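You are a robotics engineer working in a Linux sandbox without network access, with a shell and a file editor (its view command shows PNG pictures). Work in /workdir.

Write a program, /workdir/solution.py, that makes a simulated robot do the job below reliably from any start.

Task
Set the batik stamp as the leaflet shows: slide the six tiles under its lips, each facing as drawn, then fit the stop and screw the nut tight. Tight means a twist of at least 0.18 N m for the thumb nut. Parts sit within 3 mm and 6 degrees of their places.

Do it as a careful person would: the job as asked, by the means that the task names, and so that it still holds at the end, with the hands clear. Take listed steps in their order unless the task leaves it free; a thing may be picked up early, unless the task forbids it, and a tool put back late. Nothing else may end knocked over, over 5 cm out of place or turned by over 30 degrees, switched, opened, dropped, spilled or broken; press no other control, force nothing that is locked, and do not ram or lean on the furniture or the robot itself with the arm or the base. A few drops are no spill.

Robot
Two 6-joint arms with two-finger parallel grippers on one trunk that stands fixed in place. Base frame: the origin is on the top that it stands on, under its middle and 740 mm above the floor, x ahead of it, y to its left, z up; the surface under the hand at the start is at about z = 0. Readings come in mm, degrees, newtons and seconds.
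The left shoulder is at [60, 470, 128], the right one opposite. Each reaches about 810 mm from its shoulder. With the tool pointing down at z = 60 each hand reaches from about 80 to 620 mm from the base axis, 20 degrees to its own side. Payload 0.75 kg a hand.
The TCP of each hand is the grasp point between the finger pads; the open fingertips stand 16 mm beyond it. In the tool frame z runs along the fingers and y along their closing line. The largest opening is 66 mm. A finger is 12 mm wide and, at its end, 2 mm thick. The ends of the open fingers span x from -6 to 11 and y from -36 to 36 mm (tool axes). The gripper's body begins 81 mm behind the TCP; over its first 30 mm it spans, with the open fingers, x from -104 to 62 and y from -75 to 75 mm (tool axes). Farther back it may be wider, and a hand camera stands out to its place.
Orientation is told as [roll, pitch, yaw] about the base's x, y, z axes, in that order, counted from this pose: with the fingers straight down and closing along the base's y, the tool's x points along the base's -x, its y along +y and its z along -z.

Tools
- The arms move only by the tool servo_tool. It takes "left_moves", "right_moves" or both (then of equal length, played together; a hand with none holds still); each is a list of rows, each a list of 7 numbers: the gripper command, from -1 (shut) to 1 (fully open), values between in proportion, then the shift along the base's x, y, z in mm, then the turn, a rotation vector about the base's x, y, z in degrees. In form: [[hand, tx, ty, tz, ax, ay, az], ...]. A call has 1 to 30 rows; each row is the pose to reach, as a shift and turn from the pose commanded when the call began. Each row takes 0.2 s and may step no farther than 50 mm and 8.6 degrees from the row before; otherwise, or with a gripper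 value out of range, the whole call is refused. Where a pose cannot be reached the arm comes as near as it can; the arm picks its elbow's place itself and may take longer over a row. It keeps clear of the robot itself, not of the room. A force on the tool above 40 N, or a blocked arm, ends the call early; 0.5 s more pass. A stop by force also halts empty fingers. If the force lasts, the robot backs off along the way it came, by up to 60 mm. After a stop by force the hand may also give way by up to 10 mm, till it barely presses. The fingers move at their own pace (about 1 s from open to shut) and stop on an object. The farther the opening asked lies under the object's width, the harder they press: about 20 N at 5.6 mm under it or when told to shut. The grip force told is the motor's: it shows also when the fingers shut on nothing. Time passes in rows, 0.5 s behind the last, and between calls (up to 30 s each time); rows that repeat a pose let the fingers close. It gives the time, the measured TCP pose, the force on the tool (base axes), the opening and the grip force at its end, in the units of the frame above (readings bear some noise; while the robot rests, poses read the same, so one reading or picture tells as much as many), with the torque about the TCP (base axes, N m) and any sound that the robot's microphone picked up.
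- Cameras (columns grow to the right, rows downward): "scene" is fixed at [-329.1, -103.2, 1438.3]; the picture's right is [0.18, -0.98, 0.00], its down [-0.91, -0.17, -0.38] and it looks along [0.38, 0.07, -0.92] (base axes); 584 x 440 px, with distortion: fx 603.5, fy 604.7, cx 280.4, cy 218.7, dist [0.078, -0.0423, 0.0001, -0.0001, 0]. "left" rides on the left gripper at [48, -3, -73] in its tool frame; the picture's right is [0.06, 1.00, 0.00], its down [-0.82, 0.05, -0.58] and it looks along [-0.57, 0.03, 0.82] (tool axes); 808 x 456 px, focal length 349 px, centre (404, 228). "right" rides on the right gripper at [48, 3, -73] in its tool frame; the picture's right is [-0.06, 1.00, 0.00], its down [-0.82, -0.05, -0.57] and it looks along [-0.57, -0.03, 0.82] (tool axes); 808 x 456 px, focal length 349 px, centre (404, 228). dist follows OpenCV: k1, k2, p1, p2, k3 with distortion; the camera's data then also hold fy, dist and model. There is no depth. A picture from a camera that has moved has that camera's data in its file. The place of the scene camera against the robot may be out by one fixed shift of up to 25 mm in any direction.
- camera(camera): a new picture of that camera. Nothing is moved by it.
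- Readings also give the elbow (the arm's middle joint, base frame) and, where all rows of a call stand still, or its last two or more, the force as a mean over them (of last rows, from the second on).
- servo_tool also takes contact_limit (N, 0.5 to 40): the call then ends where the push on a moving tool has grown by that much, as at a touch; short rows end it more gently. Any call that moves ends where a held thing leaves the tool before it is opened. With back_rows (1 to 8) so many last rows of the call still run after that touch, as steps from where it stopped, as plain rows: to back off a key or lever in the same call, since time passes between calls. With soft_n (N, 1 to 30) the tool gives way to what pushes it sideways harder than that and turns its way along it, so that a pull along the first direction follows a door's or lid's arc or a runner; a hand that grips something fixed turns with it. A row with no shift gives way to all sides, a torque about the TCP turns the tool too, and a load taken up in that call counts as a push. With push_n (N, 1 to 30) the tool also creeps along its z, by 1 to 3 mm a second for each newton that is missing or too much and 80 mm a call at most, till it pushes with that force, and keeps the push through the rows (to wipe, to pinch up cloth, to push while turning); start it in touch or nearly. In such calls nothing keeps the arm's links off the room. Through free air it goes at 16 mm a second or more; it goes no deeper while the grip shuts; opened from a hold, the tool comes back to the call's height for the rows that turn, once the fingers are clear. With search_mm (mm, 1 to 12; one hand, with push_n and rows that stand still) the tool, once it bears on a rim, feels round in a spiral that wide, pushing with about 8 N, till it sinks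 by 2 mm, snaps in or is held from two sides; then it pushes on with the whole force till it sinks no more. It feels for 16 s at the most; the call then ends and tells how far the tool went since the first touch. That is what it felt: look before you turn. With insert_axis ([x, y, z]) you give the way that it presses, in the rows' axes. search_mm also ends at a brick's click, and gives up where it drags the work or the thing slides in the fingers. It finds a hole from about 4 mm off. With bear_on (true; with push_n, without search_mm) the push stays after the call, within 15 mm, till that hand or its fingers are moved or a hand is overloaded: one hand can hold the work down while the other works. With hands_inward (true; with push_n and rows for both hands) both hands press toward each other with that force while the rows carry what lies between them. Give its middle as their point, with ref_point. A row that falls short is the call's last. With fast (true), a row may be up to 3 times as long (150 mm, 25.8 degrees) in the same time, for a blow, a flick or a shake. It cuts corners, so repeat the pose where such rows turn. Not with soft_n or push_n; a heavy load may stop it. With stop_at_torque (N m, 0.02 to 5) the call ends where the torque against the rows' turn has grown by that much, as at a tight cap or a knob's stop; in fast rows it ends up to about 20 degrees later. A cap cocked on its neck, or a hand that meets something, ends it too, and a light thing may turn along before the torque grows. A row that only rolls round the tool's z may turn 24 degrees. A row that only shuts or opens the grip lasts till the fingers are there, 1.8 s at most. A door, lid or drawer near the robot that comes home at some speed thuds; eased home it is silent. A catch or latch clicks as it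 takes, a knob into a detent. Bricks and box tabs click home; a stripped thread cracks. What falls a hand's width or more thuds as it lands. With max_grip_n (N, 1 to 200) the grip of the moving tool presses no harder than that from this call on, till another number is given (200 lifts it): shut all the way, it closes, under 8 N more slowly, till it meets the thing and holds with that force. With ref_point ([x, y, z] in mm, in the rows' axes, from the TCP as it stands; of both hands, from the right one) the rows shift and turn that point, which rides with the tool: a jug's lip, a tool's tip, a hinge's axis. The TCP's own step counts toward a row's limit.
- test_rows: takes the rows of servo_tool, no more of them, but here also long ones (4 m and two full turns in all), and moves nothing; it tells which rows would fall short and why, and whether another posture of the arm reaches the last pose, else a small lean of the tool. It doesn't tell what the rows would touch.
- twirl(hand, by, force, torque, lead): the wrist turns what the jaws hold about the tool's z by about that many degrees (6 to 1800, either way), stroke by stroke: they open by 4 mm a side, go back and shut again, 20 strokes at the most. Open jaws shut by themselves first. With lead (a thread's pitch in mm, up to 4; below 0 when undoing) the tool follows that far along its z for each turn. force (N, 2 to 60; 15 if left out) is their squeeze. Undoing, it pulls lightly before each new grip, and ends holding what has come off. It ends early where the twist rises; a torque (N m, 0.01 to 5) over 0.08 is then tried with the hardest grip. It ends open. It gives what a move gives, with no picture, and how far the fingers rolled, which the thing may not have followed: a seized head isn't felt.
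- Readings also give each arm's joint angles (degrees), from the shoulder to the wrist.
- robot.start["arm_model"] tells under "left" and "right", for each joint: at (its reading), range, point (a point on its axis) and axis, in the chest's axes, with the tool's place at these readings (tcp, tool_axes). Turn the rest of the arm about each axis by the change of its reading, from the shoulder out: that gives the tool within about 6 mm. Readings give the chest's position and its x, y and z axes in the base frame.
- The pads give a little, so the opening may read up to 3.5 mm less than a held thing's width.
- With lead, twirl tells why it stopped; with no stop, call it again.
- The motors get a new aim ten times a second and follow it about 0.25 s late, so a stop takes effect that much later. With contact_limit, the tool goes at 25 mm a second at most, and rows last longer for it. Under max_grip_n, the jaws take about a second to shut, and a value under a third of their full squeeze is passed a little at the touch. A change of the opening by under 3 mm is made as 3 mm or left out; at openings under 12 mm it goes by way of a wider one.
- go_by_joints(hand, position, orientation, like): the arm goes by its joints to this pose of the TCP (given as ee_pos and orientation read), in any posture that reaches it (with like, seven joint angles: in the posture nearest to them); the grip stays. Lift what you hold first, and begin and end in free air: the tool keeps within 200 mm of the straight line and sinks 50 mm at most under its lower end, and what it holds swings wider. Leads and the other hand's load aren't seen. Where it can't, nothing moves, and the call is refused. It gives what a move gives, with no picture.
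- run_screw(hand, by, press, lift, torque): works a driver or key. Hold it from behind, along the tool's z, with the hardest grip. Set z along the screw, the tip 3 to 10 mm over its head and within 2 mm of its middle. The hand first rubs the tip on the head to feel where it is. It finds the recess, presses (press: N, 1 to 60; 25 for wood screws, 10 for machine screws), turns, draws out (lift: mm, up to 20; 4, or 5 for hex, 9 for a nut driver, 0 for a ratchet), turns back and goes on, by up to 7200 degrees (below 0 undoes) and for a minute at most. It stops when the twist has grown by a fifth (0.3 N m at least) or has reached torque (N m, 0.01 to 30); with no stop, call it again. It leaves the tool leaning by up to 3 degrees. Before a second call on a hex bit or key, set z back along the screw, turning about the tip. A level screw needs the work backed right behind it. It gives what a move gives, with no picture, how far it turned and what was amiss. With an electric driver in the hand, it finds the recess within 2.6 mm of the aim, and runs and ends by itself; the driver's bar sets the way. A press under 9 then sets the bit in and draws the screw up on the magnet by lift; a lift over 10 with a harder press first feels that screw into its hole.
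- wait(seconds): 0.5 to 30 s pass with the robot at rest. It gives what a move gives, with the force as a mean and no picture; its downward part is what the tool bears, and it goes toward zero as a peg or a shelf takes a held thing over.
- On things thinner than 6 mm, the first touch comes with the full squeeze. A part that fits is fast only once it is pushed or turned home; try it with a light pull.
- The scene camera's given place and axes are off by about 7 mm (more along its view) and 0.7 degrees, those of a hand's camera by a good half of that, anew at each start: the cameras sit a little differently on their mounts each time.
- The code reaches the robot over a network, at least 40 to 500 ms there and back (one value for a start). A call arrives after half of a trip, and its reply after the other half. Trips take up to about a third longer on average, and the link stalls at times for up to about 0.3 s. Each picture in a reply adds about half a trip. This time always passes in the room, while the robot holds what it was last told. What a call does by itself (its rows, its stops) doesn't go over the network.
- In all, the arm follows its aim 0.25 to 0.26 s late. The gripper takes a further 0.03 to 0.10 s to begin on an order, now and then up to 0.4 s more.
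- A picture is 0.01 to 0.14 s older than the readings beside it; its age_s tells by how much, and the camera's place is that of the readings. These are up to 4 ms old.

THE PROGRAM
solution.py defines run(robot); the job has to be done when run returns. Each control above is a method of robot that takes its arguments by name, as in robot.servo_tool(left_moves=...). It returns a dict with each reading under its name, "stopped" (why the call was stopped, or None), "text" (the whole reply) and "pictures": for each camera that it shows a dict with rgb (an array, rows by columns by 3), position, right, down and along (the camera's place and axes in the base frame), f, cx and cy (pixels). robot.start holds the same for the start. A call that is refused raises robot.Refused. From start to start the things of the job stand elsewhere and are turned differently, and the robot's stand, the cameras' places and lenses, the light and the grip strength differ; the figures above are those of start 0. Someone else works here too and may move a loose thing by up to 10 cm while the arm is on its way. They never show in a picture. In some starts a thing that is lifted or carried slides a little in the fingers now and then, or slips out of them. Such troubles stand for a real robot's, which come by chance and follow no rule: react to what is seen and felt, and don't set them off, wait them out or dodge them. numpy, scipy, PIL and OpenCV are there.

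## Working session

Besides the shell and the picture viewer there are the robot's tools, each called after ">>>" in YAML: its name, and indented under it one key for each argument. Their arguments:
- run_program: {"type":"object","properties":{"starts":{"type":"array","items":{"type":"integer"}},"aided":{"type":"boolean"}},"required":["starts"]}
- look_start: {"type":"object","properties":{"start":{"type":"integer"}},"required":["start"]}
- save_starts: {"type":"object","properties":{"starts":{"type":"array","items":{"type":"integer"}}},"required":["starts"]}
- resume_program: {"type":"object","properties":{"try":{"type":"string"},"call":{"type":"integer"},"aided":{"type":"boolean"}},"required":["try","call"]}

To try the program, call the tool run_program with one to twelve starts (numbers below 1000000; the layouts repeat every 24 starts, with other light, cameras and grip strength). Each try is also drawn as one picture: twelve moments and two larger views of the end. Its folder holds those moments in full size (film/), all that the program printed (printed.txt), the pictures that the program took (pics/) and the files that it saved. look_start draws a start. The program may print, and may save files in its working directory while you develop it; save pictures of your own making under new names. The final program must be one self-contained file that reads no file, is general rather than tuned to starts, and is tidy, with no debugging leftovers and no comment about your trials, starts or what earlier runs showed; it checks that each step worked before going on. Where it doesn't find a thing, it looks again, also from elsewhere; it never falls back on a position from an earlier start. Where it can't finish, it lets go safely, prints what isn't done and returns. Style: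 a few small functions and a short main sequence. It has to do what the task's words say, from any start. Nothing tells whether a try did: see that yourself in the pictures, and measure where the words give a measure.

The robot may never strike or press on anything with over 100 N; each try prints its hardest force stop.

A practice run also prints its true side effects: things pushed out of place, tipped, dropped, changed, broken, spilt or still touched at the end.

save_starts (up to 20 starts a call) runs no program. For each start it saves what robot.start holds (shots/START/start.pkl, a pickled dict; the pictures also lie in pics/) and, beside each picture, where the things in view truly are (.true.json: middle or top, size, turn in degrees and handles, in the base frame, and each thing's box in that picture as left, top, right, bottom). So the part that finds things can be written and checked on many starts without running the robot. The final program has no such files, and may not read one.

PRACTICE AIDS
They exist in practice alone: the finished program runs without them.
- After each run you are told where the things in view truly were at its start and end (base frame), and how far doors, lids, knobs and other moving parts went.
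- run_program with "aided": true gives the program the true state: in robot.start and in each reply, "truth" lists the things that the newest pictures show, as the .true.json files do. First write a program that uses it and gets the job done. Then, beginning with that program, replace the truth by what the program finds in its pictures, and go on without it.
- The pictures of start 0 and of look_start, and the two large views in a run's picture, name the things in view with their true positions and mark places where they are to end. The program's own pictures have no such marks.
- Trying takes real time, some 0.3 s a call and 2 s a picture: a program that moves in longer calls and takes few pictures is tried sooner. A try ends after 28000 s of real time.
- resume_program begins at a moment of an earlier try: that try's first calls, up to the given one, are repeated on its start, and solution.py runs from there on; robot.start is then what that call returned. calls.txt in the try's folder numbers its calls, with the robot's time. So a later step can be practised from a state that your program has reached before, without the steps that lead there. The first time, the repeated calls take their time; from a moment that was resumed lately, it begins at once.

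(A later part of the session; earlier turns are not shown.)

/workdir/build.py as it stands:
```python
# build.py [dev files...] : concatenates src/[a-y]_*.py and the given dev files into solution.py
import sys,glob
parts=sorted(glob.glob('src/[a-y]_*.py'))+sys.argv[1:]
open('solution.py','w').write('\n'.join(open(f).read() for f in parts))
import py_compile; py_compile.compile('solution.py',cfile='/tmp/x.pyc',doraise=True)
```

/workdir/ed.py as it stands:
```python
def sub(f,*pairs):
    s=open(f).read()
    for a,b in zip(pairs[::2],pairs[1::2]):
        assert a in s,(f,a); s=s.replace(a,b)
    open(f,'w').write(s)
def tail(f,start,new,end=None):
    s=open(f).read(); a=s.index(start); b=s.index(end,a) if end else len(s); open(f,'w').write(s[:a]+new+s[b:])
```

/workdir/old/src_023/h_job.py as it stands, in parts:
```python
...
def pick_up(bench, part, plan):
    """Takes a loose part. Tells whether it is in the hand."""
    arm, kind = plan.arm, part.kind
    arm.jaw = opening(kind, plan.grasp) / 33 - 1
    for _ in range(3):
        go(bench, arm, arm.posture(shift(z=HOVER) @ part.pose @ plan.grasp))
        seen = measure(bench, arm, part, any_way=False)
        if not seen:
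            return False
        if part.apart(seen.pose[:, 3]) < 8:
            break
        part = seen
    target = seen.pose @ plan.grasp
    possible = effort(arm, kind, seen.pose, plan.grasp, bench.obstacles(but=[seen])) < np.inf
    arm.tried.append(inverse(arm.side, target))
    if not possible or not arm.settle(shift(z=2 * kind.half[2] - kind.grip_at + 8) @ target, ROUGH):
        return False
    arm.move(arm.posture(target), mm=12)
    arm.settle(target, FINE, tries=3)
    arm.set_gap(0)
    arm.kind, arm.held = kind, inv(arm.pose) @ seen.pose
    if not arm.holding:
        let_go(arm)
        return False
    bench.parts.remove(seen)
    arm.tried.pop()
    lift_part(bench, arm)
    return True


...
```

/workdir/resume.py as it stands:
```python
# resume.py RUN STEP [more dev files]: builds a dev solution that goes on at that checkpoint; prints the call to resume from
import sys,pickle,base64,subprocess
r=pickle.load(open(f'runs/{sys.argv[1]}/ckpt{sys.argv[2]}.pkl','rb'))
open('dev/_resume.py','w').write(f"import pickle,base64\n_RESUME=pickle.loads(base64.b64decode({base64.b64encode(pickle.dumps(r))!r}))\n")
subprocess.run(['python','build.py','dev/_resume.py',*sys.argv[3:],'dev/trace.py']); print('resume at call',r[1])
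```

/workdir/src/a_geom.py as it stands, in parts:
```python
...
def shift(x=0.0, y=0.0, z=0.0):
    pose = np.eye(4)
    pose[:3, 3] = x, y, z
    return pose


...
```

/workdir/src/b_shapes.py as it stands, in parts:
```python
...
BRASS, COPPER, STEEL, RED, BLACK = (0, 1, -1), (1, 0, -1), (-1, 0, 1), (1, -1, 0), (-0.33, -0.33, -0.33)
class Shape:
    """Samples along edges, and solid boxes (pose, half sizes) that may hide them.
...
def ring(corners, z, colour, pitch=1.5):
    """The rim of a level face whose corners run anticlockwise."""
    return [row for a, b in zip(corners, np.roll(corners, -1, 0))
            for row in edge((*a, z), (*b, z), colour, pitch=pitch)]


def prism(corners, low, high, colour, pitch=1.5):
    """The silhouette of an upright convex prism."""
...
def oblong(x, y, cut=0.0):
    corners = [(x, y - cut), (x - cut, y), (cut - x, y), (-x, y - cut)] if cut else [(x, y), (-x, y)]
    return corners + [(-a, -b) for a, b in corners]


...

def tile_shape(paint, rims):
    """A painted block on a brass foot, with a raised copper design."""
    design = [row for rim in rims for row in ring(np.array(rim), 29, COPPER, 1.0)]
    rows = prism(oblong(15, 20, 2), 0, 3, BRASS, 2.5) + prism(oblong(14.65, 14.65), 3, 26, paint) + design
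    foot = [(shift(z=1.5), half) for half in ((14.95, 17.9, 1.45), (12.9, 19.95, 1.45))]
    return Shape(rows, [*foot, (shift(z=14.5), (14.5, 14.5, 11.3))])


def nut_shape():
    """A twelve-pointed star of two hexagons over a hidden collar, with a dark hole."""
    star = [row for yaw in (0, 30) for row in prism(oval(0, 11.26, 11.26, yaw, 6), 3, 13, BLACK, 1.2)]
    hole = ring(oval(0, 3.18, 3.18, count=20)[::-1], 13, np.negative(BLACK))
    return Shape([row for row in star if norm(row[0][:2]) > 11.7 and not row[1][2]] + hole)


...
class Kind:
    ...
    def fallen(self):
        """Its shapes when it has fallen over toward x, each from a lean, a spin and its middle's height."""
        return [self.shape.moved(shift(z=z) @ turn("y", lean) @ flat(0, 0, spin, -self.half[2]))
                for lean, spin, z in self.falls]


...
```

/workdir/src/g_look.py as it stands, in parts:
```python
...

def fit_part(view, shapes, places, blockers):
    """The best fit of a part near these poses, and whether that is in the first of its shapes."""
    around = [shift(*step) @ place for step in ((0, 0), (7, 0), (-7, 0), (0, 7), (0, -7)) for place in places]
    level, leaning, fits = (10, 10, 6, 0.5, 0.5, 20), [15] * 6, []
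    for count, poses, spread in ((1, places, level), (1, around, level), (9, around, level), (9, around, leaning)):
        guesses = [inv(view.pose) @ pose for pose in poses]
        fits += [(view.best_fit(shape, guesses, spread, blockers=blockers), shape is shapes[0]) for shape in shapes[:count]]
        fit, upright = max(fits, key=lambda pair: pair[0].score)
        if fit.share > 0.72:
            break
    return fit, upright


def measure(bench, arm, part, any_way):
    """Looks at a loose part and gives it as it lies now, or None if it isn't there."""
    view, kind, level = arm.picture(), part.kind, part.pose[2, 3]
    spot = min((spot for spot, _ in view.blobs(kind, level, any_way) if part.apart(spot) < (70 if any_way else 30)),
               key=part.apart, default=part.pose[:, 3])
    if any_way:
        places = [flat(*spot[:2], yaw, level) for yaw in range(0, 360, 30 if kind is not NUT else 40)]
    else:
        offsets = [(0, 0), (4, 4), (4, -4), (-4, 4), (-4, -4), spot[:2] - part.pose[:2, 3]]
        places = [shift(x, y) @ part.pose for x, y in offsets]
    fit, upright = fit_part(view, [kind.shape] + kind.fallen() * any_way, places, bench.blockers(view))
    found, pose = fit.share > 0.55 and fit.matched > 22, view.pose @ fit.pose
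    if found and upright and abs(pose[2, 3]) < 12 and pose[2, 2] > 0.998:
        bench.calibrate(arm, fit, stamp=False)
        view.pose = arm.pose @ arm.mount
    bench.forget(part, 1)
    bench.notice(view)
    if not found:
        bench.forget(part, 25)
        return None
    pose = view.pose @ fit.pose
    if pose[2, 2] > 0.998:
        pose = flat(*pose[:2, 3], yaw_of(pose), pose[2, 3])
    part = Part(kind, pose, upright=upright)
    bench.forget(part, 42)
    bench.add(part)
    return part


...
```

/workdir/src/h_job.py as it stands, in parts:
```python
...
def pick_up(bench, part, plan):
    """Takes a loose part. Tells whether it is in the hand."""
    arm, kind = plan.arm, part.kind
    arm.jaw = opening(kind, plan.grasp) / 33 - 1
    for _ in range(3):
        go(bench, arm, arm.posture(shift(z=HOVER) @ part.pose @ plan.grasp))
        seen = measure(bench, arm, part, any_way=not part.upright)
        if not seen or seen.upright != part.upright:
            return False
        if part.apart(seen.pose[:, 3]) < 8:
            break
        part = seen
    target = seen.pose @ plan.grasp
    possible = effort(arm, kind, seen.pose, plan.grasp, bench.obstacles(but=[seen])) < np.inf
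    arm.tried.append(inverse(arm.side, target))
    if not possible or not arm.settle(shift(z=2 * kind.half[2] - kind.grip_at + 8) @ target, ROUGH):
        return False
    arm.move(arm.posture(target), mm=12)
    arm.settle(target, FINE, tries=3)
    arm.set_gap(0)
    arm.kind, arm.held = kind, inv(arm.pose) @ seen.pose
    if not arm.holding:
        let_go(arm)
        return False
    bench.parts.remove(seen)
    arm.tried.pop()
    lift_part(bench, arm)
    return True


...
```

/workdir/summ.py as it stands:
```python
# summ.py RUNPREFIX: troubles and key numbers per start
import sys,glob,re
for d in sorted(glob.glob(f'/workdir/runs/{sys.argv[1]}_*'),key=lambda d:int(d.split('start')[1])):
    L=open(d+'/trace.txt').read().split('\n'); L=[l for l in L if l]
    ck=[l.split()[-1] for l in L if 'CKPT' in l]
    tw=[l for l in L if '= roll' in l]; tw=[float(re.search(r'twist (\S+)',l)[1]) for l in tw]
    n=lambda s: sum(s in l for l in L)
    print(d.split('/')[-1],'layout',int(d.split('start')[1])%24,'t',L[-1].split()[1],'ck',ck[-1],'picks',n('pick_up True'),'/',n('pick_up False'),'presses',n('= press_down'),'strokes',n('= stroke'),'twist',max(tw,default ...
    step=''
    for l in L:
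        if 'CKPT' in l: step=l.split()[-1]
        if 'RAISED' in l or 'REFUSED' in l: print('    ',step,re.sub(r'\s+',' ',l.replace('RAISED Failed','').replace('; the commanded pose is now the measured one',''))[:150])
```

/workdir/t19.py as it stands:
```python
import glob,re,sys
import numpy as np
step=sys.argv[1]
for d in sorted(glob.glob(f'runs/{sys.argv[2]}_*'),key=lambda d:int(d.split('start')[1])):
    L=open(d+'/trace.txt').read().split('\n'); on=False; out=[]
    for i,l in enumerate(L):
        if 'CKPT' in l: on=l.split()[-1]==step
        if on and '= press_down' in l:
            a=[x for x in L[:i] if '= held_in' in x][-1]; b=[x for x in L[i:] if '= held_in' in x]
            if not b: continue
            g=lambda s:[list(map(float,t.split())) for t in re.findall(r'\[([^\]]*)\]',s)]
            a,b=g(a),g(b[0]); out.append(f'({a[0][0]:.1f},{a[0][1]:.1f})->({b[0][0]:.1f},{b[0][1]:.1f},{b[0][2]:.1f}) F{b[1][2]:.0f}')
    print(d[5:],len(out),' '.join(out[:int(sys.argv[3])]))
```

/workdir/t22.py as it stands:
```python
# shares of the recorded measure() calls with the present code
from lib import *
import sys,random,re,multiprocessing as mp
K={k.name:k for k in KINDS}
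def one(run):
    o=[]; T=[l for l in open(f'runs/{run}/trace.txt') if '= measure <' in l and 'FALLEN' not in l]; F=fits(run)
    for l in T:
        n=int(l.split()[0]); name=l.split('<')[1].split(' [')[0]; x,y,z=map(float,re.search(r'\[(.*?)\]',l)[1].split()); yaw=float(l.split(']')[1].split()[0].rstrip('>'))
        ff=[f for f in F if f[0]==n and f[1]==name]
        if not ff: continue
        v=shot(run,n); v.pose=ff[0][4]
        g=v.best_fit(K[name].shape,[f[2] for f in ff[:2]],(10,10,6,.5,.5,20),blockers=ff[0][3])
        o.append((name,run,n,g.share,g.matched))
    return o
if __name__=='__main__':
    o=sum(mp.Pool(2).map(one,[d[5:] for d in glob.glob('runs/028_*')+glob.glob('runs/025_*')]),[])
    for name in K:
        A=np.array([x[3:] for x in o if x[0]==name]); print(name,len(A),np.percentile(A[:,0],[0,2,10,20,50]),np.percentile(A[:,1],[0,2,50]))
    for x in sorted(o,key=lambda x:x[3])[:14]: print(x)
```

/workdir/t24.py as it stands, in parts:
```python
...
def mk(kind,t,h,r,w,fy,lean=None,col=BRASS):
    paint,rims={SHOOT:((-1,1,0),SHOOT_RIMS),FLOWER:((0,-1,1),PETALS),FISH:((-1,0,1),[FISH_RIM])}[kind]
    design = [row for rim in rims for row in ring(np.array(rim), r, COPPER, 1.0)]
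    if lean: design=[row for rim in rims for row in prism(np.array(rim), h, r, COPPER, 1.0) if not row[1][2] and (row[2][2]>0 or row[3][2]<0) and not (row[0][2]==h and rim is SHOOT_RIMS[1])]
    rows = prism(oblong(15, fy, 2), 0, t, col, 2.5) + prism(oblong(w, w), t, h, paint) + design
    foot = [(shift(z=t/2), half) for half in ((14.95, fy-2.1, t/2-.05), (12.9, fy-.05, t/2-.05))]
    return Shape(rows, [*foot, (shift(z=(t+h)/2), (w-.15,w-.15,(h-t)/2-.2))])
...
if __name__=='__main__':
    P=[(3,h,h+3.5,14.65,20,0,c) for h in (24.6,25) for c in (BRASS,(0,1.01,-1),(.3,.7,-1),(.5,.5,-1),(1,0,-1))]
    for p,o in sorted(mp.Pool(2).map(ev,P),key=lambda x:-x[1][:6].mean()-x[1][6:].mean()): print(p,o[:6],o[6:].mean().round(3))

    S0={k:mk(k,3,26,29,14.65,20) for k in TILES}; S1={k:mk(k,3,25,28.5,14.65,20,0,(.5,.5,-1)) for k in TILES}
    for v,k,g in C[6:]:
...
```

```bash
cd /workdir && python - <<'EOF'
import glob,re,numpy as np
Z=[];X=[];miss=[]
for d in glob.glob('runs/028_*'):
    L=open(d+'/trace.txt').read().split('\n')
    for i,l in enumerate(L):
        if ' slide_in ' in l and 'RAISED' not in l:
            p=[m for m in L[i-6:i] if '= held_in' in m][-1]; Z.append(float(re.search(r'\[(.*?)\]',p)[1].split()[2]))
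            p=[m for m in L[i+1:i+14] if '= held_in' in m][1]; X.append(list(map(float,re.search(r'\[(.*?)\]',p)[1].split()[:3])))
print(np.percentile(Z,[0,10,50,90,100]),np.percentile(np.array(X),[0,10,50,90,100],axis=0))
EOF
python t19.py 3 028 14 | head -30
```

```text
[66.  66.3 66.7 67.2 67.5] [[43.6 -0.4 65.9]
 [46.9 -0.3 66.2]
 [48.8  0.3 66.6]
 [52.   0.5 67.1]
 [54.3  0.8 67.6]]
028_start120 1 (82.8,0.0)->(83.3,0.1,66.4) F1
028_start121 1 (81.2,0.7)->(82.3,0.3,67.1) F6
028_start122 1 (82.0,-0.8)->(82.9,0.1,66.7) F7
028_start123 1 (81.8,0.2)->(82.7,-0.3,67.0) F4
028_start124 1 (82.0,-0.1)->(83.5,0.2,66.8) F4
028_start125 1 (80.9,0.4)->(82.7,0.1,66.8) F10
028_start126 1 (81.5,0.7)->(82.8,-0.2,66.3) F6
028_start127 1 (82.3,0.5)->(83.4,0.2,66.7) F4
028_start128 1 (82.1,0.0)->(82.5,0.3,67.2) F4
028_start129 1 (81.0,0.5)->(82.9,0.1,66.5) F6
028_start130 1 (81.9,0.5)->(84.2,0.1,67.2) F6
028_start131 1 (80.4,0.7)->(80.8,0.3,66.5) F4
```

```bash
cd /workdir && python - <<'EOF'
s=open('/workdir/t24.py').read()
s=s.replace("P=[(3,h,h+3.5,14.65,20,0,c) for h in (24.6,25) for c in (BRASS,(0,1.01,-1),(.3,.7,-1),(.5,.5,-1),(1,0,-1))]","P=[(t,h,h+3.5,14.65,fy,0,COPPER) for h in (25,25.5) for t in (3,3.5,4) for fy in (19.7,20)]").replace("mk(k,3,25,28.5,14.65,20,0,(.5,.5,-1))","mk(k,3.5,25.5,29,14.65,20,0,COPPER)")
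open('/workdir/t24.py','w').write(s)
EOF
OMP_NUM_THREADS=1 python t24.py
```

```text
(3.5, 25, 28.5, 14.65, 19.7, 0, (1, 0, -1)) [ 0.88  0.70  0.93  0.62  0.99  0.66] 0.82
(3.5, 25, 28.5, 14.65, 20, 0, (1, 0, -1)) [ 0.89  0.68  0.91  0.62  0.99  0.67] 0.823
(3, 25, 28.5, 14.65, 20, 0, (1, 0, -1)) [ 0.87  0.69  0.93  0.63  0.95  0.66] 0.823
(3.5, 25.5, 29.0, 14.65, 19.7, 0, (1, 0, -1)) [ 0.90  0.69  0.94  0.63  0.98  0.67] 0.807
(3, 25, 28.5, 14.65, 19.7, 0, (1, 0, -1)) [ 0.87  0.68  0.92  0.62  0.94  0.66] 0.821
(4, 25.5, 29.0, 14.65, 19.7, 0, (1, 0, -1)) [ 0.89  0.69  0.95  0.62  0.99  0.67] 0.796
(3.5, 25.5, 29.0, 14.65, 20, 0, (1, 0, -1)) [ 0.90  0.61  0.93  0.62  0.98  0.65] 0.81
(4, 25.5, 29.0, 14.65, 20, 0, (1, 0, -1)) [ 0.89  0.64  0.93  0.58  0.99  0.61] 0.801
(4, 25, 28.5, 14.65, 19.7, 0, (1, 0, -1)) [ 0.88  0.68  0.92  0.59  0.98  0.67] 0.785
(4, 25, 28.5, 14.65, 20, 0, (1, 0, -1)) [ 0.88  0.67  0.91  0.59  0.98  0.66] 0.788
(3, 25.5, 29.0, 14.65, 19.7, 0, (1, 0, -1)) [ 0.68  0.66  0.80  0.60  0.88  0.66] 0.804
(3, 25.5, 29.0, 14.65, 20, 0, (1, 0, -1)) [ 0.68  0.61  0.80  0.61  0.89  0.60] 0.809
shoot tile 110 0.63 0.76 [-0.22  0.04  0.06  0.04  0.29  0.09]
fish tile 112 0.77 0.87 [ 0.15  0.00  0.04  0.01 -0.33 -0.12]
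shoot tile 131 0.85 0.9 [-0.20  0.01  0.01 -0.09  0.33  0.01]
fish tile 156 0.44 0.43 [-0.04  0.07 -0.03  0.01  0.33  0.01]
shoot tile 111 0.66 0.77 [ 0.12  0.02 -0.26  0.05 -0.45  0.04]
flower tile 109 0.84 0.94 [-0.13 -0.07  0.25 -0.16 -0.07 -0.08]
fish tile 108 0.74 0.78 [-0.12  0.05  0.04  0.10  0.18  0.16]
fish tile 108 0.76 0.83 [-0.17  0.03  0.18  0.06  0.13  0.05]
fish tile 109 0.77 0.85 [ 0.02 -0.04  0.10 -0.08  0.08 -0.07]
shoot tile 110 0.82 0.9 [-0.16  0.04  0.08  0.05  0.19  0.10]
fish tile 102 0.67 0.78 [ 0.12 -0.04 -0.07 -0.06 -0.32  0.19]
fish tile 102 0.71 0.75 [-0.41 -0.17  0.27 -0.37  0.38  0.05]
fish tile 102 0.75 0.81 [ 0.11 -0.04  0.05 -0.06 -0.18  0.16]
flower tile 116 0.75 0.82 [ 0.20 -0.12  0.10 -0.21 -0.26  0.05]
flower tile 102 0.82 0.93 [-0.09 -0.10  0.18 -0.22 -0.03 -0.04]
fish tile 144 0.8 0.92 [-0.18  0.02 -0.44  0.05  0.62  0.13]
shoot tile 108 0.67 0.77 [ 0.63 -0.02  0.31 -0.22 -0.26  0.24]
flower tile 110 0.81 0.89 [ 0.25 -0.07  0.06 -0.15 -0.56 -0.03]
flower tile 109 0.75 0.77 [-0.03  0.02  0.05  0.04 -0.01  0.05]
shoot tile 108 0.69 0.76 [ 0.69 -0.01  0.33 -0.22 -0.35  0.34]
```

```bash
cd /workdir && python - <<'EOF'
from ed import *
tail('src/b_shapes.py','def tile_shape','''def tile_shape(paint, rims):
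    """A painted block on a brass foot, with a raised copper design."""
    design = [row for rim in rims for row in ring(np.array(rim), 29, COPPER, 1.0)]
    rows = prism(oblong(15, 20, 2), 0, 3.5, COPPER, 2.5) + prism(oblong(14.65, 14.65), 3.5, 25.5, paint) + design
    foot = [(shift(z=1.75), half) for half in ((14.95, 17.9, 1.7), (12.9, 19.95, 1.7))]
    return Shape(rows, [*foot, (shift(z=14.5), (14.5, 14.5, 10.8))])


''','def nut_shape')
sub('src/g_look.py',"        fit, upright = max(fits, key=lambda pair: pair[0].score)\n","        fit, upright = max(fits, key=lambda pair: pair[0].score * ((view.pose @ pair[0].pose)[2, 3] > -12))\n",
"[kind.shape] + kind.fallen() * any_way, places","shapes, places",
"    fit, upright = fit_part(","    shapes = [kind.shape] + kind.fallen() * (any_way or not part.upright)\n    fit, upright = fit_part(")
sub('src/h_job.py',"any_way=not part.upright)","any_way=False)")
EOF
OMP_NUM_THREADS=1 python t18.py;  OMP_NUM_THREADS=1 python t22.py
```

```text
024_start8 74 [  23.5 -313.8   17.4]  0 72 0.26;  0 212 0.84;
  -> 0 212 0.84 [  21.7 -306.1   -1.9    0.3    0.1   12.9] True 0.8
024_start2 172 [ 477.0   55.1   17.4]  0 37 0.16;  0 48 0.18;  0 48 0.18;  1 32 0.34;  2 32 0.34;  3 94 0.99;  4 94 0.99;  5 15 0.18;
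  -> 3 94 0.99 [475.4  49.2  -2.9  -0.2   0.2  40.0] False 4.2
028_start120 366 [  77.3  279.5   17.4]  0 18 0.09;  0 28 0.15;  0 28 0.15;  1 13 0.18;  2 20 0.17;  3 16 0.27;  4 16 0.27;  5 27 1.0;
  -> 5 27 1.0 [ 76.3 279.7  -4.0  -0.0  -0.0  95.9] False 3.9
029_start120 401 [ 216.0  384.6   17.4]  0 64 0.27;  0 73 0.29;  0 73 0.29;  1 115 0.47;  2 131 0.53;  3 103 0.86;  4 103 0.86;  5 25 0.46;
  -> 3 103 0.86 [ 217.2  386.0   -4.2    0.1    0.2 -118.4] False 4.5
029_start120 439 [ 215.2  383.5   17.4]  0 61 0.24;  0 89 0.35;  0 89 0.35;  1 57 0.4;  2 57 0.4;  3 107 0.89;  4 107 0.89;  5 23 0.23;
  -> 3 107 0.89 [ 217.3  385.5   -4.4    0.2    0.1 -118.4] False 4.3
029_start120 515 [ 214.9  383.2   17.4]  0 57 0.23;  0 88 0.35;  0 88 0.35;  1 56 0.4;  2 56 0.4;  3 109 0.91;  4 109 0.91;  5 29 0.29;
  -> 3 109 0.91 [ 217.1  385.5   -4.5    0.1    0.3 -118.6] False 4.2
029_start120 594 [ 214.8  386.8   17.4]  0 35 0.18;  0 53 0.23;  0 53 0.23;  1 34 0.35;  2 34 0.35;  3 59 0.39;  4 115 0.62;  5 22 0.23;  0 59 0.29;  1 43 0.43;  2 43 0.43;  3 62 0.41;  4 109 0.57;  5 39 0.46;
  -> 4 115 0.62 [ 216.6  386.0    0.2   -0.2   -0.1 -119.5] False 7.8
029_start120 604 [ 213.7  378.6   17.4]  0 61 0.24;  0 64 0.25;  0 64 0.25;  1 47 0.4;  2 47 0.4;  3 113 0.94;  4 113 0.94;  5 28 0.32;
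  -> 3 113 0.94 [ 215.3  381.2   -4.1    0.2    0.2 -106.5] False 4.5
029_start120 615 [ 216.3  389.2   17.4]  0 29 0.15;  0 64 0.35;  0 64 0.35;  1 36 0.46;  2 36 0.46;  3 61 0.66;  4 24 0.39;  5 26 0.33;  0 71 0.38;  1 40 0.45;  2 40 0.45;  3 51 0.48;  4 68 0.4;  5 38 0.46;
  -> 3 61 0.66 [ 215.0  381.7    0.1   -0.1   -0.0 -106.8] False 7.5
nut 46 [ 0.93  0.94  0.96  0.96  0.97] [ 63.00  63.90  66.00]
flower tile 127 [ 0.70  0.73  0.78  0.85  0.91] [ 161.00  181.12  225.00]
shoot tile 192 [ 0.34  0.60  0.68  0.76  0.84] [  25.00  121.82  186.00]
fish tile 124 [ 0.59  0.66  0.74  0.77  0.85] [ 109.00  119.46  160.00]
stop 56 [ 0.66  0.69  0.79  0.87  0.94] [  95.00  101.10  123.00]
('shoot tile', '025_start96', 286, 0.33783783783783783, 25)
('shoot tile', '028_start122', 76, 0.5574468085106383, 131)
('shoot tile', '025_start96', 314, 0.5619047619047619, 118)
('shoot tile', '025_start105', 39, 0.5727699530516432, 122)
('fish tile', '028_start124', 184, 0.5911330049261084, 120)
('shoot tile', '028_start121', 78, 0.6, 144)
('shoot tile', '028_start122', 56, 0.6243654822335025, 123)
('shoot tile', '025_start96', 312, 0.6302083333333334, 121)
('shoot tile', '028_start124', 52, 0.64, 160)
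('shoot tile', '028_start120', 112, 0.6413043478260869, 118)
('shoot tile', '025_start97', 38, 0.6416666666666667, 154)
('fish tile', '028_start123', 124, 0.6421568627450981, 131)
('fish tile', '025_start106', 96, 0.6421568627450981, 131)
('shoot tile', '025_start96', 277, 0.6495726495726496, 152)
```

```bash
cd /workdir; python resume.py 028_start120 6
```

```text
resume at call 363
```

>>> resume_program:
  try: "028_start120"
  call: 363

```text
start 120: the program ran to its end; ended at 1157 s after 288 calls; force stops 0; side effects: none; picture: runs/030_start120/film.png
truly, at the start (base frame, mm): shoot tile middle [65.0, 247.0, 15.0], turned -8.0 degrees; flower tile middle [240.0, 226.0, 15.0], turned -4.0 degrees; fish tile middle [290.0, 484.0, 15.0], turned 5.0 degrees; fish tile middle [128.0, -95.0, 15.0], turned 3.0 degrees; flower tile middle [203.0, 298.0, 15.0], turned 169.0 degrees; shoot tile middle [107.0, 317.0, 15.0], turned -168.0 degrees; end stop middle [359.0, -185.0, 5.0], turned -108.0 degrees; thumb nut middle [274.0, 50.0, 7.0], turned -84.0 degrees; leaflet middle [423.0, 192.0, 133.0], turned -84.0 degrees; stamp back middle [140.0, 100.0, 49.0], turned -90.0 degrees
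truly, at the end (base frame, mm): shoot tile middle [140.0, 52.0, 81.0], turned 90.0 degrees; flower tile middle [139.0, 172.0, 81.0], turned -90.0 degrees; fish tile middle [140.0, 112.0, 81.0], turned 90.0 degrees; fish tile middle [139.0, 142.0, 81.0], turned -90.0 degrees; flower tile middle [140.0, 82.0, 81.0], turned 90.0 degrees; shoot tile middle [139.0, 202.0, 81.0], turned -90.0 degrees; end stop middle [140.0, 7.0, 71.0], turned -90.0 degrees; thumb nut middle [140.0, -5.0, 82.0], turned -69.0 degrees; leaflet middle [423.0, 192.0, 133.0], turned -84.0 degrees; stamp back middle [140.0, 100.0, 49.0], turned -90.0 degrees
```

```bash
cd /workdir; python summ.py 030; grep -v " move \|TEXT wait\| fit " runs/030_start120/trace.txt | cut -c1-170 | grep "measure\|plan_for\|RAISED\|CKPT" | head -40
```

```text
030_start120 layout 0 t 1157 ck 8 picks 7 / 0 presses 4 strokes 10 twist 0.32 | ok
363     0  CKPT 6
366   617    = measure <shoot tile [ 76.2 279.9  -3.6] 96 FALLEN>
366   617   = plan_for <left g[  -3.0    0.0   28.0 -180.0    0.0    0.0] to [230.0 300.0   0.0   0.0   0.0 120.0] False 63>
369   626    = measure <shoot tile [ 75.7 280.0  -2.4] 96 FALLEN>
382   652    = measure <shoot tile [230.3 299.5  -4.2] 120 FALLEN>
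382   652   = plan_for <left g[   2.4   -0.0   30.2 -175.7    0.0   39.0] to [ 204.8  368.3   13.6  -71.7  -41.4 -102.4] False 26>
385   662    = measure <shoot tile [229.7 299.2  -2.3] 120 FALLEN>
401   696    = measure <shoot tile [218.6 387.8  -5.2] -119 FALLEN>
401   696   = plan_for <left g[   6.4   -0.0   30.4 -166.3    0.0   68.9] to [204.8 321.7  13.6  71.7 -41.4 102.4] False 28>
405   710    = measure <shoot tile [217.2 387.1   0.1] -119 FALLEN>
420   742    = measure <shoot tile [213.7 303.8  -0.3] 31>
420   742   = plan_for <left g[ -0.0  -3.0  28.0 127.3 127.3  -0.0] to [260.0 -30.0   0.0   0.0   0.0  45.0] False 58>
423   746    = measure <shoot tile [213.0 303.9   0.5] 31>
436   769    = measure <shoot tile [261.3 -32.9   1.5] 45>
436   769   = plan_for <right g[  3.0   0.0  28.0   0.0 180.0   0.0] to [ 83.0   0.0  67.0   0.0   0.0 180.0] True 22>
442   782    = measure <shoot tile [260.3 -33.9   0.1] 45>
466   818  CKPT 7
472   827    = measure <stop [ 356.2 -182.2   -0.7] -108>
472   827   = plan_for <right g[   3.0    0.0   20.0 -180.0    0.0    0.0] to [93.0  0.0 67.0  0.0  0.0  0.0] True 2>
475   831    = measure <stop [ 355.7 -182.7    0.4] -108>
506   877  CKPT 8
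512   884    = measure <nut [272.0  54.2   1.8] 6>
512   884   = plan_for <right g[ -0.0  -0.0  19.0 -90.0 155.9   0.0] to [105.0   0.0  81.5   0.0   0.0 120.0] True 9>
515   888    = measure <nut [271.4  53.3   1.1] 6>
```

```bash
cd /workdir && python build.py dev/trace.py && rm -rf old/src_031 && cp -r src old/src_031 && wc -l solution.py
```

```text
1568 solution.py
```

>>> run_program:
  starts: [108,109,110,111,112,113,114,115,116,117,118,119]

```text
start 108: the program ran to its end; ended at 1155 s after 521 calls; force stops 0; side effects: none; picture: runs/031_start108/film.png
truly, at the start (base frame, mm): shoot tile middle [88.0, 323.0, 15.0], turned -2.0 degrees; flower tile middle [157.0, -324.0, 15.0], turned -28.0 degrees; fish tile middle [262.0, 154.0, 15.0], turned -94.0 degrees; fish tile middle [22.0, -230.0, 15.0], turned -83.0 degrees; flower tile middle [25.0, 216.0, 15.0], turned 95.0 degrees; shoot tile middle [277.0, 256.0, 15.0], turned 141.0 degrees; end stop middle [287.0, -436.0, 5.0], turned -175.0 degrees; thumb nut middle [58.0, -170.0, 7.0], turned 40.0 degrees; stamp back middle [140.0, 0.0, 49.0], turned -90.0 degrees; leaflet middle [348.0, -109.0, 133.0], turned -102.0 degrees
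truly, at the end (base frame, mm): shoot tile middle [140.0, -49.0, 81.0], turned 90.0 degrees; flower tile middle [140.0, 72.0, 81.0], turned -90.0 degrees; fish tile middle [140.0, 12.0, 81.0], turned 90.0 degrees; fish tile middle [140.0, 42.0, 81.0], turned -90.0 degrees; flower tile middle [140.0, -18.0, 81.0], turned 90.0 degrees; shoot tile middle [140.0, 102.0, 81.0], turned -90.0 degrees; end stop middle [140.0, -94.0, 71.0], turned -89.0 degrees; thumb nut middle [140.0, -105.0, 82.0], turned 51.0 degrees; leaflet middle [348.0, -109.0, 133.0], turned -102.0 degrees

start 109: the program ran to its end; ended at 905 s after 470 calls; force stops 0; side effects: none; picture: runs/031_start109/film.png
truly, at the start (base frame, mm): shoot tile middle [72.0, 72.0, 15.0], turned -97.0 degrees; flower tile middle [196.0, -405.0, 15.0], turned -163.0 degrees; fish tile middle [179.0, 219.0, 15.0], turned -170.0 degrees; fish tile middle [247.0, -297.0, 15.0], turned 151.0 degrees; flower tile middle [162.0, 84.0, 15.0], turned 79.0 degrees; shoot tile middle [240.0, -59.0, 15.0], turned 6.0 degrees; end stop middle [34.0, -244.0, 5.0], turned 112.0 degrees; thumb nut middle [238.0, -130.0, 7.0], turned 116.0 degrees; leaflet middle [396.0, -84.0, 133.0], turned -91.0 degrees; stamp back middle [140.0, -100.0, 49.0], turned -90.0 degrees
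truly, at the end (base frame, mm): shoot tile middle [140.0, -148.0, 81.0], turned 90.0 degrees; flower tile middle [140.0, -28.0, 81.0], turned -90.0 degrees; fish tile middle [140.0, -88.0, 81.0], turned 90.0 degrees; fish tile middle [140.0, -58.0, 81.0], turned -90.0 degrees; flower tile middle [140.0, -118.0, 81.0], turned 90.0 degrees; shoot tile middle [140.0, 2.0, 81.0], turned -90.0 degrees; end stop middle [140.0, -192.0, 71.0], turned -90.0 degrees; thumb nut middle [140.0, -205.0, 82.0], turned 50.0 degrees; stamp back middle [140.0, -100.0, 49.0], turned -90.0 degrees; leaflet middle [396.0, -84.0, 133.0], turned -91.0 degrees

start 110: the program ran to its end; ended at 974 s after 528 calls; force stops 0; side effects: none; picture: runs/031_start110/film.png
truly, at the start (base frame, mm): shoot tile middle [75.0, 233.0, 15.0], turned 14.0 degrees; flower tile middle [191.0, -266.0, 15.0], turned -145.0 degrees; fish tile middle [274.0, 81.0, 15.0], turned -143.0 degrees; fish tile middle [282.0, -32.0, 15.0], turned -157.0 degrees; flower tile middle [144.0, 337.0, 15.0], turned -142.0 degrees; shoot tile middle [56.0, 80.0, 15.0], turned 103.0 degrees; end stop middle [84.0, -223.0, 5.0], turned 79.0 degrees; thumb nut middle [153.0, -168.0, 7.0], turned 58.0 degrees; stamp back middle [140.0, 0.0, 49.0], turned -90.0 degrees
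truly, at the end (base frame, mm): shoot tile middle [140.0, -48.0, 81.0], turned 90.0 degrees; flower tile middle [139.0, 72.0, 81.0], turned -90.0 degrees; fish tile middle [139.0, 42.0, 81.0], turned -90.0 degrees; fish tile middle [140.0, 12.0, 81.0], turned 90.0 degrees; flower tile middle [140.0, -18.0, 81.0], turned -90.0 degrees; shoot tile middle [140.0, 102.0, 81.0], turned -90.0 degrees; end stop middle [140.0, -92.0, 71.0], turned -90.0 degrees; thumb nut middle [140.0, -105.0, 82.0], turned 53.0 degrees

start 111: the program ran to its end; ended at 1974 s after 1086 calls; force stops 0; side effects: none; picture: runs/031_start111/film.png
truly, at the start (base frame, mm): shoot tile middle [247.0, 56.0, 15.0], turned 30.0 degrees; flower tile middle [167.0, -165.0, 15.0], turned -86.0 degrees; fish tile middle [197.0, 310.0, 15.0], turned -56.0 degrees; fish tile middle [13.0, -290.0, 15.0], turned 116.0 degrees; flower tile middle [116.0, 331.0, 15.0], turned -123.0 degrees; shoot tile middle [188.0, 243.0, 15.0], turned 114.0 degrees; end stop middle [55.0, -180.0, 5.0], turned -73.0 degrees; thumb nut middle [178.0, -271.0, 7.0], turned 58.0 degrees
truly, at the end (base frame, mm): shoot tile middle [247.0, 56.0, 15.0], turned 30.0 degrees; flower tile middle [140.0, 49.0, 81.0], turned -91.0 degrees; fish tile middle [140.0, -11.0, 81.0], turned 89.0 degrees; fish tile middle [140.0, 19.0, 81.0], turned -91.0 degrees; flower tile middle [140.0, -41.0, 81.0], turned 89.0 degrees; shoot tile middle [140.0, 79.0, 81.0], turned -91.0 degrees; end stop middle [55.0, -180.0, 5.0], turned -73.0 degrees; thumb nut middle [178.0, -271.0, 7.0], turned 58.0 degrees
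Trouble in set_tile: no shoot tile was found
Trouble in set_tile: no shoot tile was found
Trouble in set_tile: no shoot tile was found
Trouble in set_tile: no shoot tile was found
Trouble in set_tile: no shoot tile was found
Trouble in set_tile: no shoot tile was found
Trouble in set_tile: no shoot tile was found
Trouble in set_tile: no shoot tile was found
Not done: tile 6 (shoot tile), the stop, the nut

start 112: the program ran to its end; ended at 780 s after 464 calls; force stops 0; side effects: none; picture: runs/031_start112/film.png
truly, at the start (base frame, mm): shoot tile middle [91.0, 134.0, 15.0], turned 108.0 degrees; flower tile middle [96.0, -282.0, 15.0], turned -66.0 degrees; fish tile middle [163.0, 303.0, 15.0], turned 165.0 degrees; fish tile middle [223.0, -168.0, 15.0], turned 166.0 degrees; flower tile middle [217.0, 212.0, 15.0], turned -128.0 degrees; shoot tile middle [221.0, -6.0, 15.0], turned -29.0 degrees; end stop middle [272.0, -250.0, 5.0], turned -96.0 degrees; thumb nut middle [-47.0, -138.0, 7.0], turned 24.0 degrees; leaflet middle [421.0, -26.0, 133.0], turned -87.0 degrees; stamp back middle [140.0, -100.0, 49.0], turned -90.0 degrees
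truly, at the end (base frame, mm): shoot tile middle [140.0, -148.0, 81.0], turned 90.0 degrees; flower tile middle [140.0, -28.0, 81.0], turned -90.0 degrees; fish tile middle [140.0, -88.0, 81.0], turned 90.0 degrees; fish tile middle [140.0, -58.0, 81.0], turned -90.0 degrees; flower tile middle [140.0, -118.0, 81.0], turned -90.0 degrees; shoot tile middle [140.0, 2.0, 81.0], turned -90.0 degrees; end stop middle [140.0, -193.0, 71.0], turned -90.0 degrees; thumb nut middle [140.0, -205.0, 82.0], turned -36.0 degrees; stamp back middle [140.0, -100.0, 49.0], turned -90.0 degrees

start 113: the program ran to its end; ended at 862 s after 481 calls; force stops 0; side effects: none; picture: runs/031_start113/film.png
truly, at the start (base frame, mm): shoot tile middle [159.0, 173.0, 15.0], turned 169.0 degrees; flower tile middle [48.0, -95.0, 15.0], turned -21.0 degrees; fish tile middle [218.0, 48.0, 15.0], turned -78.0 degrees; fish tile middle [171.0, -313.0, 15.0], turned 127.0 degrees; flower tile middle [155.0, 320.0, 15.0], turned -94.0 degrees; shoot tile middle [-19.0, 235.0, 15.0], turned -134.0 degrees; end stop middle [17.0, -193.0, 5.0], turned 173.0 degrees; thumb nut middle [148.0, -214.0, 7.0], turned -173.0 degrees
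truly, at the end (base frame, mm): shoot tile middle [140.0, 102.0, 81.0], turned -90.0 degrees; flower tile middle [140.0, 72.0, 81.0], turned 90.0 degrees; fish tile middle [140.0, 12.0, 81.0], turned 90.0 degrees; fish tile middle [140.0, 42.0, 81.0], turned -90.0 degrees; flower tile middle [140.0, -18.0, 81.0], turned -90.0 degrees; shoot tile middle [140.0, -48.0, 81.0], turned 90.0 degrees; end stop middle [140.0, -92.0, 71.0], turned -90.0 degrees; thumb nut middle [140.0, -105.0, 82.0], turned -160.0 degrees

start 114: the program ran to its end; ended at 1268 s after 654 calls; force stops 0; side effects: none; picture: runs/031_start114/film.png
truly, at the start (base frame, mm): shoot tile middle [37.0, 223.0, 15.0], turned 122.0 degrees; flower tile middle [126.0, -85.0, 15.0], turned 8.0 degrees; fish tile middle [40.0, 140.0, 15.0], turned 65.0 degrees; fish tile middle [161.0, -177.0, 15.0], turned -113.0 degrees; flower tile middle [263.0, 31.0, 15.0], turned 9.0 degrees; shoot tile middle [165.0, 347.0, 15.0], turned -165.0 degrees; end stop middle [78.0, -216.0, 5.0], turned 136.0 degrees; thumb nut middle [-7.0, -191.0, 7.0], turned -5.0 degrees; leaflet middle [441.0, 116.0, 133.0], turned -85.0 degrees; stamp back middle [140.0, 100.0, 49.0], turned -90.0 degrees
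truly, at the end (base frame, mm): shoot tile middle [140.0, 202.0, 81.0], turned -90.0 degrees; flower tile middle [140.0, 172.0, 81.0], turned 90.0 degrees; fish tile middle [140.0, 112.0, 81.0], turned 90.0 degrees; fish tile middle [140.0, 142.0, 81.0], turned -90.0 degrees; flower tile middle [140.0, 82.0, 81.0], turned 90.0 degrees; shoot tile middle [140.0, 52.0, 81.0], turned 90.0 degrees; end stop middle [139.0, 6.0, 71.0], turned -90.0 degrees; thumb nut middle [140.0, -5.0, 82.0], turned -38.0 degrees; stamp back middle [140.0, 100.0, 49.0], turned -90.0 degrees
Trouble in set_tile: the right arm did not get there (stopped in row 7 (right hand): the held thing left the tool; the commanded pose is now the measured one)
Trouble in set_tile: the left arm did not get there (stopped in row 6 (left hand): the held thing left the tool; the commanded pose is now the measured one)
Trouble in fit_stop: the stop does not go in

start 115: the program ran to its end; ended at 763 s after 446 calls; force stops 0; side effects: none; picture: runs/031_start115/film.png
truly, at the start (base frame, mm): shoot tile middle [110.0, 207.0, 15.0], turned -69.0 degrees; flower tile middle [19.0, -95.0, 15.0], turned 125.0 degrees; fish tile middle [39.0, 190.0, 15.0], turned 112.0 degrees; fish tile middle [77.0, -317.0, 15.0], turned -76.0 degrees; flower tile middle [221.0, 377.0, 15.0], turned -22.0 degrees; shoot tile middle [242.0, 80.0, 15.0], turned -91.0 degrees; end stop middle [105.0, -197.0, 5.0], turned -26.0 degrees; thumb nut middle [201.0, -309.0, 7.0], turned -99.0 degrees; stamp back middle [140.0, 0.0, 49.0], turned -90.0 degrees; leaflet middle [437.0, -7.0, 133.0], turned -93.0 degrees
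truly, at the end (base frame, mm): shoot tile middle [140.0, -48.0, 81.0], turned 90.0 degrees; flower tile middle [140.0, 72.0, 81.0], turned -90.0 degrees; fish tile middle [140.0, 12.0, 81.0], turned 90.0 degrees; fish tile middle [140.0, 42.0, 81.0], turned -90.0 degrees; flower tile middle [140.0, -18.0, 81.0], turned -90.0 degrees; shoot tile middle [140.0, 102.0, 81.0], turned -90.0 degrees; end stop middle [141.0, -92.0, 71.0], turned -90.0 degrees; thumb nut middle [140.0, -105.0, 82.0], turned -71.0 degrees

start 116: the program ran to its end; ended at 888 s after 521 calls; force stops 0; side effects: none; picture: runs/031_start116/film.png
truly, at the start (base frame, mm): shoot tile middle [211.0, 168.0, 15.0], turned 132.0 degrees; flower tile middle [199.0, -303.0, 15.0], turned -110.0 degrees; fish tile middle [-3.0, 313.0, 15.0], turned -10.0 degrees; fish tile middle [269.0, -70.0, 15.0], turned -166.0 degrees; flower tile middle [99.0, 209.0, 15.0], turned -156.0 degrees; shoot tile middle [80.0, 327.0, 15.0], turned -110.0 degrees; end stop middle [248.0, -187.0, 5.0], turned -129.0 degrees; thumb nut middle [11.0, -237.0, 7.0], turned -3.0 degrees
truly, at the end (base frame, mm): shoot tile middle [140.0, 102.0, 81.0], turned -90.0 degrees; flower tile middle [140.0, -18.0, 81.0], turned -90.0 degrees; fish tile middle [140.0, 12.0, 81.0], turned 90.0 degrees; fish tile middle [140.0, 42.0, 81.0], turned -90.0 degrees; flower tile middle [140.0, 72.0, 81.0], turned -90.0 degrees; shoot tile middle [140.0, -48.0, 81.0], turned 90.0 degrees; end stop middle [140.0, -93.0, 71.0], turned -90.0 degrees; thumb nut middle [140.0, -105.0, 82.0], turned -39.0 degrees

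start 117: the program ran to its end; ended at 914 s after 523 calls; force stops 0; side effects: none; picture: runs/031_start117/film.png
truly, at the start (base frame, mm): shoot tile middle [220.0, 190.0, 15.0], turned 156.0 degrees; flower tile middle [346.0, -198.0, 15.0], turned -115.0 degrees; fish tile middle [44.0, 223.0, 15.0], turned 63.0 degrees; fish tile middle [119.0, -314.0, 15.0], turned -130.0 degrees; flower tile middle [118.0, 173.0, 15.0], turned 18.0 degrees; shoot tile middle [34.0, 135.0, 15.0], turned 14.0 degrees; end stop middle [125.0, -197.0, 5.0], turned -139.0 degrees; thumb nut middle [239.0, -4.0, 7.0], turned 48.0 degrees; leaflet middle [419.0, 82.0, 133.0], turned -98.0 degrees
truly, at the end (base frame, mm): shoot tile middle [140.0, -48.0, 81.0], turned 90.0 degrees; flower tile middle [140.0, 72.0, 81.0], turned 90.0 degrees; fish tile middle [140.0, 12.0, 81.0], turned 90.0 degrees; fish tile middle [140.0, 42.0, 81.0], turned -90.0 degrees; flower tile middle [140.0, -18.0, 81.0], turned 90.0 degrees; shoot tile middle [140.0, 102.0, 81.0], turned -90.0 degrees; end stop middle [140.0, -94.0, 71.0], turned -90.0 degrees; thumb nut middle [140.0, -105.0, 82.0], turned -7.0 degrees
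Trouble in set_tile: the left arm did not get there (stopped in row 5 (left hand): the held thing left the tool; the commanded pose is now the measured one)

start 118: the program ran to its end; ended at 862 s after 515 calls; force stops 0; side effects: none; picture: runs/031_start118/film.png
truly, at the start (base frame, mm): shoot tile middle [238.0, 18.0, 15.0], turned -42.0 degrees; flower tile middle [164.0, -301.0, 15.0], turned -76.0 degrees; fish tile middle [160.0, 286.0, 15.0], turned 37.0 degrees; fish tile middle [2.0, -284.0, 15.0], turned 31.0 degrees; flower tile middle [259.0, 192.0, 15.0], turned 143.0 degrees; shoot tile middle [267.0, 276.0, 15.0], turned -72.0 degrees; end stop middle [221.0, -117.0, 5.0], turned 122.0 degrees; thumb nut middle [35.0, -185.0, 7.0], turned 40.0 degrees; leaflet middle [401.0, -98.0, 133.0], turned -93.0 degrees; stamp back middle [140.0, 0.0, 49.0], turned -90.0 degrees
truly, at the end (base frame, mm): shoot tile middle [140.0, 102.0, 81.0], turned -90.0 degrees; flower tile middle [139.0, 72.0, 81.0], turned -90.0 degrees; fish tile middle [140.0, 12.0, 81.0], turned 90.0 degrees; fish tile middle [139.0, 42.0, 81.0], turned -90.0 degrees; flower tile middle [140.0, -18.0, 81.0], turned 90.0 degrees; shoot tile middle [140.0, -49.0, 81.0], turned 90.0 degrees; end stop middle [140.0, -94.0, 71.0], turned -90.0 degrees; thumb nut middle [140.0, -105.0, 82.0], turned 15.0 degrees; leaflet middle [401.0, -98.0, 133.0], turned -93.0 degrees

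start 119: the program ran to its end; ended at 977 s after 463 calls; force stops 0; side effects: none; picture: runs/031_start119/film.png
truly, at the start (base frame, mm): shoot tile middle [222.0, -72.0, 15.0], turned -124.0 degrees; flower tile middle [254.0, -212.0, 15.0], turned 172.0 degrees; fish tile middle [-7.0, 264.0, 15.0], turned 77.0 degrees; fish tile middle [46.0, -198.0, 15.0], turned -122.0 degrees; flower tile middle [231.0, 14.0, 15.0], turned 147.0 degrees; shoot tile middle [208.0, 114.0, 15.0], turned 79.0 degrees; end stop middle [62.0, -318.0, 5.0], turned 43.0 degrees; thumb nut middle [230.0, -343.0, 7.0], turned -18.0 degrees; leaflet middle [444.0, -108.0, 133.0], turned -73.0 degrees; stamp back middle [140.0, -100.0, 49.0], turned -90.0 degrees
truly, at the end (base frame, mm): shoot tile middle [140.0, 2.0, 81.0], turned -90.0 degrees; flower tile middle [140.0, -28.0, 81.0], turned -90.0 degrees; fish tile middle [140.0, -88.0, 81.0], turned 90.0 degrees; fish tile middle [140.0, -58.0, 81.0], turned -90.0 degrees; flower tile middle [140.0, -118.0, 81.0], turned 90.0 degrees; shoot tile middle [140.0, -148.0, 81.0], turned 90.0 degrees; end stop middle [139.0, -193.0, 71.0], turned -90.0 degrees; thumb nut middle [140.0, -205.0, 82.0], turned 18.0 degrees; stamp back middle [140.0, -100.0, 49.0], turned -90.0 degrees
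```

```bash
cd /workdir; python summ.py 031 | cut -c1-170 | uniq -c -f3 | head -40; grep -v " move \|TEXT wait" runs/031_start111/trace.txt | cut -c1-400 | grep -A28 "= survey" | head -40;  grep -v " move \|TEXT wait" runs/031_start111/trace.txt | cut -c1-200 | grep -A24 "CKPT 6"
```

```text
      1 031_start108 layout 12 t 1154 ck 8 picks 12 / 1 presses 9 strokes 8 twist 0.33 | ok
      1 031_start109 layout 13 t 905 ck 8 picks 11 / 0 presses 9 strokes 8 twist 0.38 | ok
      1 031_start110 layout 14 t 974 ck 8 picks 12 / 1 presses 9 strokes 8 twist 0.33 | ok
      1 031_start111 layout 15 t 1972 ck 6 picks 9 / 1 presses 5 strokes 0 twist 0 | NOT DONE
      8      6 440 834 find ('no shoot tile was found')
      1 031_start112 layout 16 t 780 ck 8 picks 10 / 0 presses 9 strokes 8 twist 0.33 | ok
      1 031_start113 layout 17 t 862 ck 8 picks 11 / 0 presses 9 strokes 8 twist 0.34 | ok
      1 031_start114 layout 18 t 1268 ck 8 picks 12 / 0 presses 17 strokes 8 twist 0.32 | ok
      1      2 114 214 pick_up ('the right arm did not get there (stopped in row 7 (right hand): the held thing left the tool)')
      1      4 201 370 pick_up ('the left arm did not get there (stopped in row 6 (left hand): the held thing left the tool)')
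      1      7 459 834 lower_into ('the stop does not go in')
      1 031_start115 layout 19 t 763 ck 8 picks 9 / 0 presses 9 strokes 8 twist 0.36 | ok
      1 031_start116 layout 20 t 888 ck 8 picks 11 / 1 presses 9 strokes 8 twist 0.34 | ok
      1 031_start117 layout 21 t 914 ck 8 picks 10 / 0 presses 10 strokes 8 twist 0.34 | ok
      1      5 229 353 pick_up ('the left arm did not get there (stopped in row 5 (left hand): the held thing left the tool)')
      1 031_start118 layout 22 t 862 ck 8 picks 10 / 0 presses 11 strokes 8 twist 0.33 | ok
      1 031_start119 layout 23 t 977 ck 8 picks 10 / 0 presses 9 strokes 8 twist 0.34 | ok
 65   119  = survey [ -0.1  -1.2   1.4  -3.3  -2.0   0.7  -1.5  -0.1   1.4  -3.6   0.8  -0.3 141.4  -2.2 271.1] <flower tile [117.7 327.4   0.0] 0> <shoot tile [190.2 241.7   0.0] 0> <fish tile [198.1 308.4   0.0] 0> <nut [ 177.0 -268.9    0.0] 0> <flower tile [ 165.2 -163.3    0.0] 0> <shoot tile [235.1  61.5   0.0] 0> <fish tile [   9.8 -283.5    0.0] 0> <stop [  50.3 -173.1    0.0] 0> <fish til
 65   119  CKPT 1
 65   119  set_tile  shoot tile 0
 68   124     fit shoot tile <fit 215 0.86> [  0.5  -1.7  -2.3  -0.1   0.4 114.8]
 68   124    = measure <shoot tile [186.1 240.6  -1.0] 115>
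 68   124   = find <shoot tile [186.1 240.6  -1.0] 115>
 68   124   = plan_for <left g[  -3.0    0.0   28.0 -180.0    0.0    0.0] to [ 20.0 120.0   0.0   0.0   0.0 -60.0] False 65>
 71   130     fit shoot tile <fit 213 0.86> [0.6 0.2 0.7 0.4 0.5 0.0]
 71   130    = measure <shoot tile [185.8 241.2  -0.2] 115>
 72   133    = settle True [-0.4  0.0 -0.7  0.0 -0.1  0.2]
 73   135    = settle True [ 0.1  1.4  0.3 -0.3 -0.0  0.0]
 74   136    = set_gap F[-1.4 -0.1  0.7] gap 29.0
 74   136    = held_in [-241.2   49.0   -0.2    0.0    0.0 -156.3] F[-1.4 -0.1  0.7] gap 29.0
 75   139   = pick_up True
 75   139   put_down  left [ 20.0 120.0   0.0   0.0   0.0 -60.0]
 78   150    = settle True [-0.1  0.2  0.7  0.3  0.1  0.0]
 79   152    let_go left
 81   154     = set_gap F[ 0.8 -0.3  0.3] gap 45.0
 86   165     fit shoot tile <fit 170 0.71> [  0.4  -2.2  -0.8  -0.0   0.2 -60.0]
 86   165     fit shoot tile <fit 176 0.73> [  0.4  -2.5  -1.3   0.1   0.3 -60.2]
 86   165    = measure <shoot tile [ 20.5 115.8  -1.0] -60>
 86   165   = find <shoot tile [ 20.5 115.8  -1.0] -60>
 86   165   = plan_for <left g[  0.9   0.0  29.2   0.0 170.0   0.0] to [83.0  0.0 67.0  0.0  0.0  0.0] True 31>
 89   170     fit shoot tile <fit 238 0.95> [-0.6  0.4  2.0 -0.2 -0.8  0.1]
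 89   170    = measure <shoot tile [ 20.9 116.0   0.6] -60>
 91   175    = settle True [ 0.0 -1.4 -1.0 -0.9  0.8  0.1]
 92   177    = settle True [-0.8  0.6 -0.6 -0.2 -0.1 -0.0]
 93   179    = set_gap F[0.2 0.1 0.9] gap 29.0
 93   179    = held_in [-119.5 -118.5    0.6   -0.0   -0.0   28.9] F[0.2 0.1 0.9] gap 29.0
348   666  CKPT 6
348   666  set_tile  shoot tile 180
348   666    sweep  shoot tile 150 -5
382   729    sweep  shoot tile 320 10
408   778    sweep  shoot tile 240 -20
440   834   find RAISED Failed('no shoot tile was found')
440   834  recover 
442   836  set_tile  shoot tile 180
442   836    sweep  shoot tile 150 -5
474   892    sweep  shoot tile 320 10
500   941    sweep  shoot tile 240 -20
532   996   find RAISED Failed('no shoot tile was found')
532   996  recover 
534   999  set_tile  shoot tile 180
534   999    sweep  shoot tile 150 -5
566  1054    sweep  shoot tile 320 10
592  1103    sweep  shoot tile 240 -20
624  1159   find RAISED Failed('no shoot tile was found')
624  1159  recover 
626  1161  set_tile  shoot tile 180
626  1161    sweep  shoot tile 150 -5
658  1217    sweep  shoot tile 320 10
684  1265    sweep  shoot tile 240 -20
716  1322   find RAISED Failed('no shoot tile was found')
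716  1322  recover 
```

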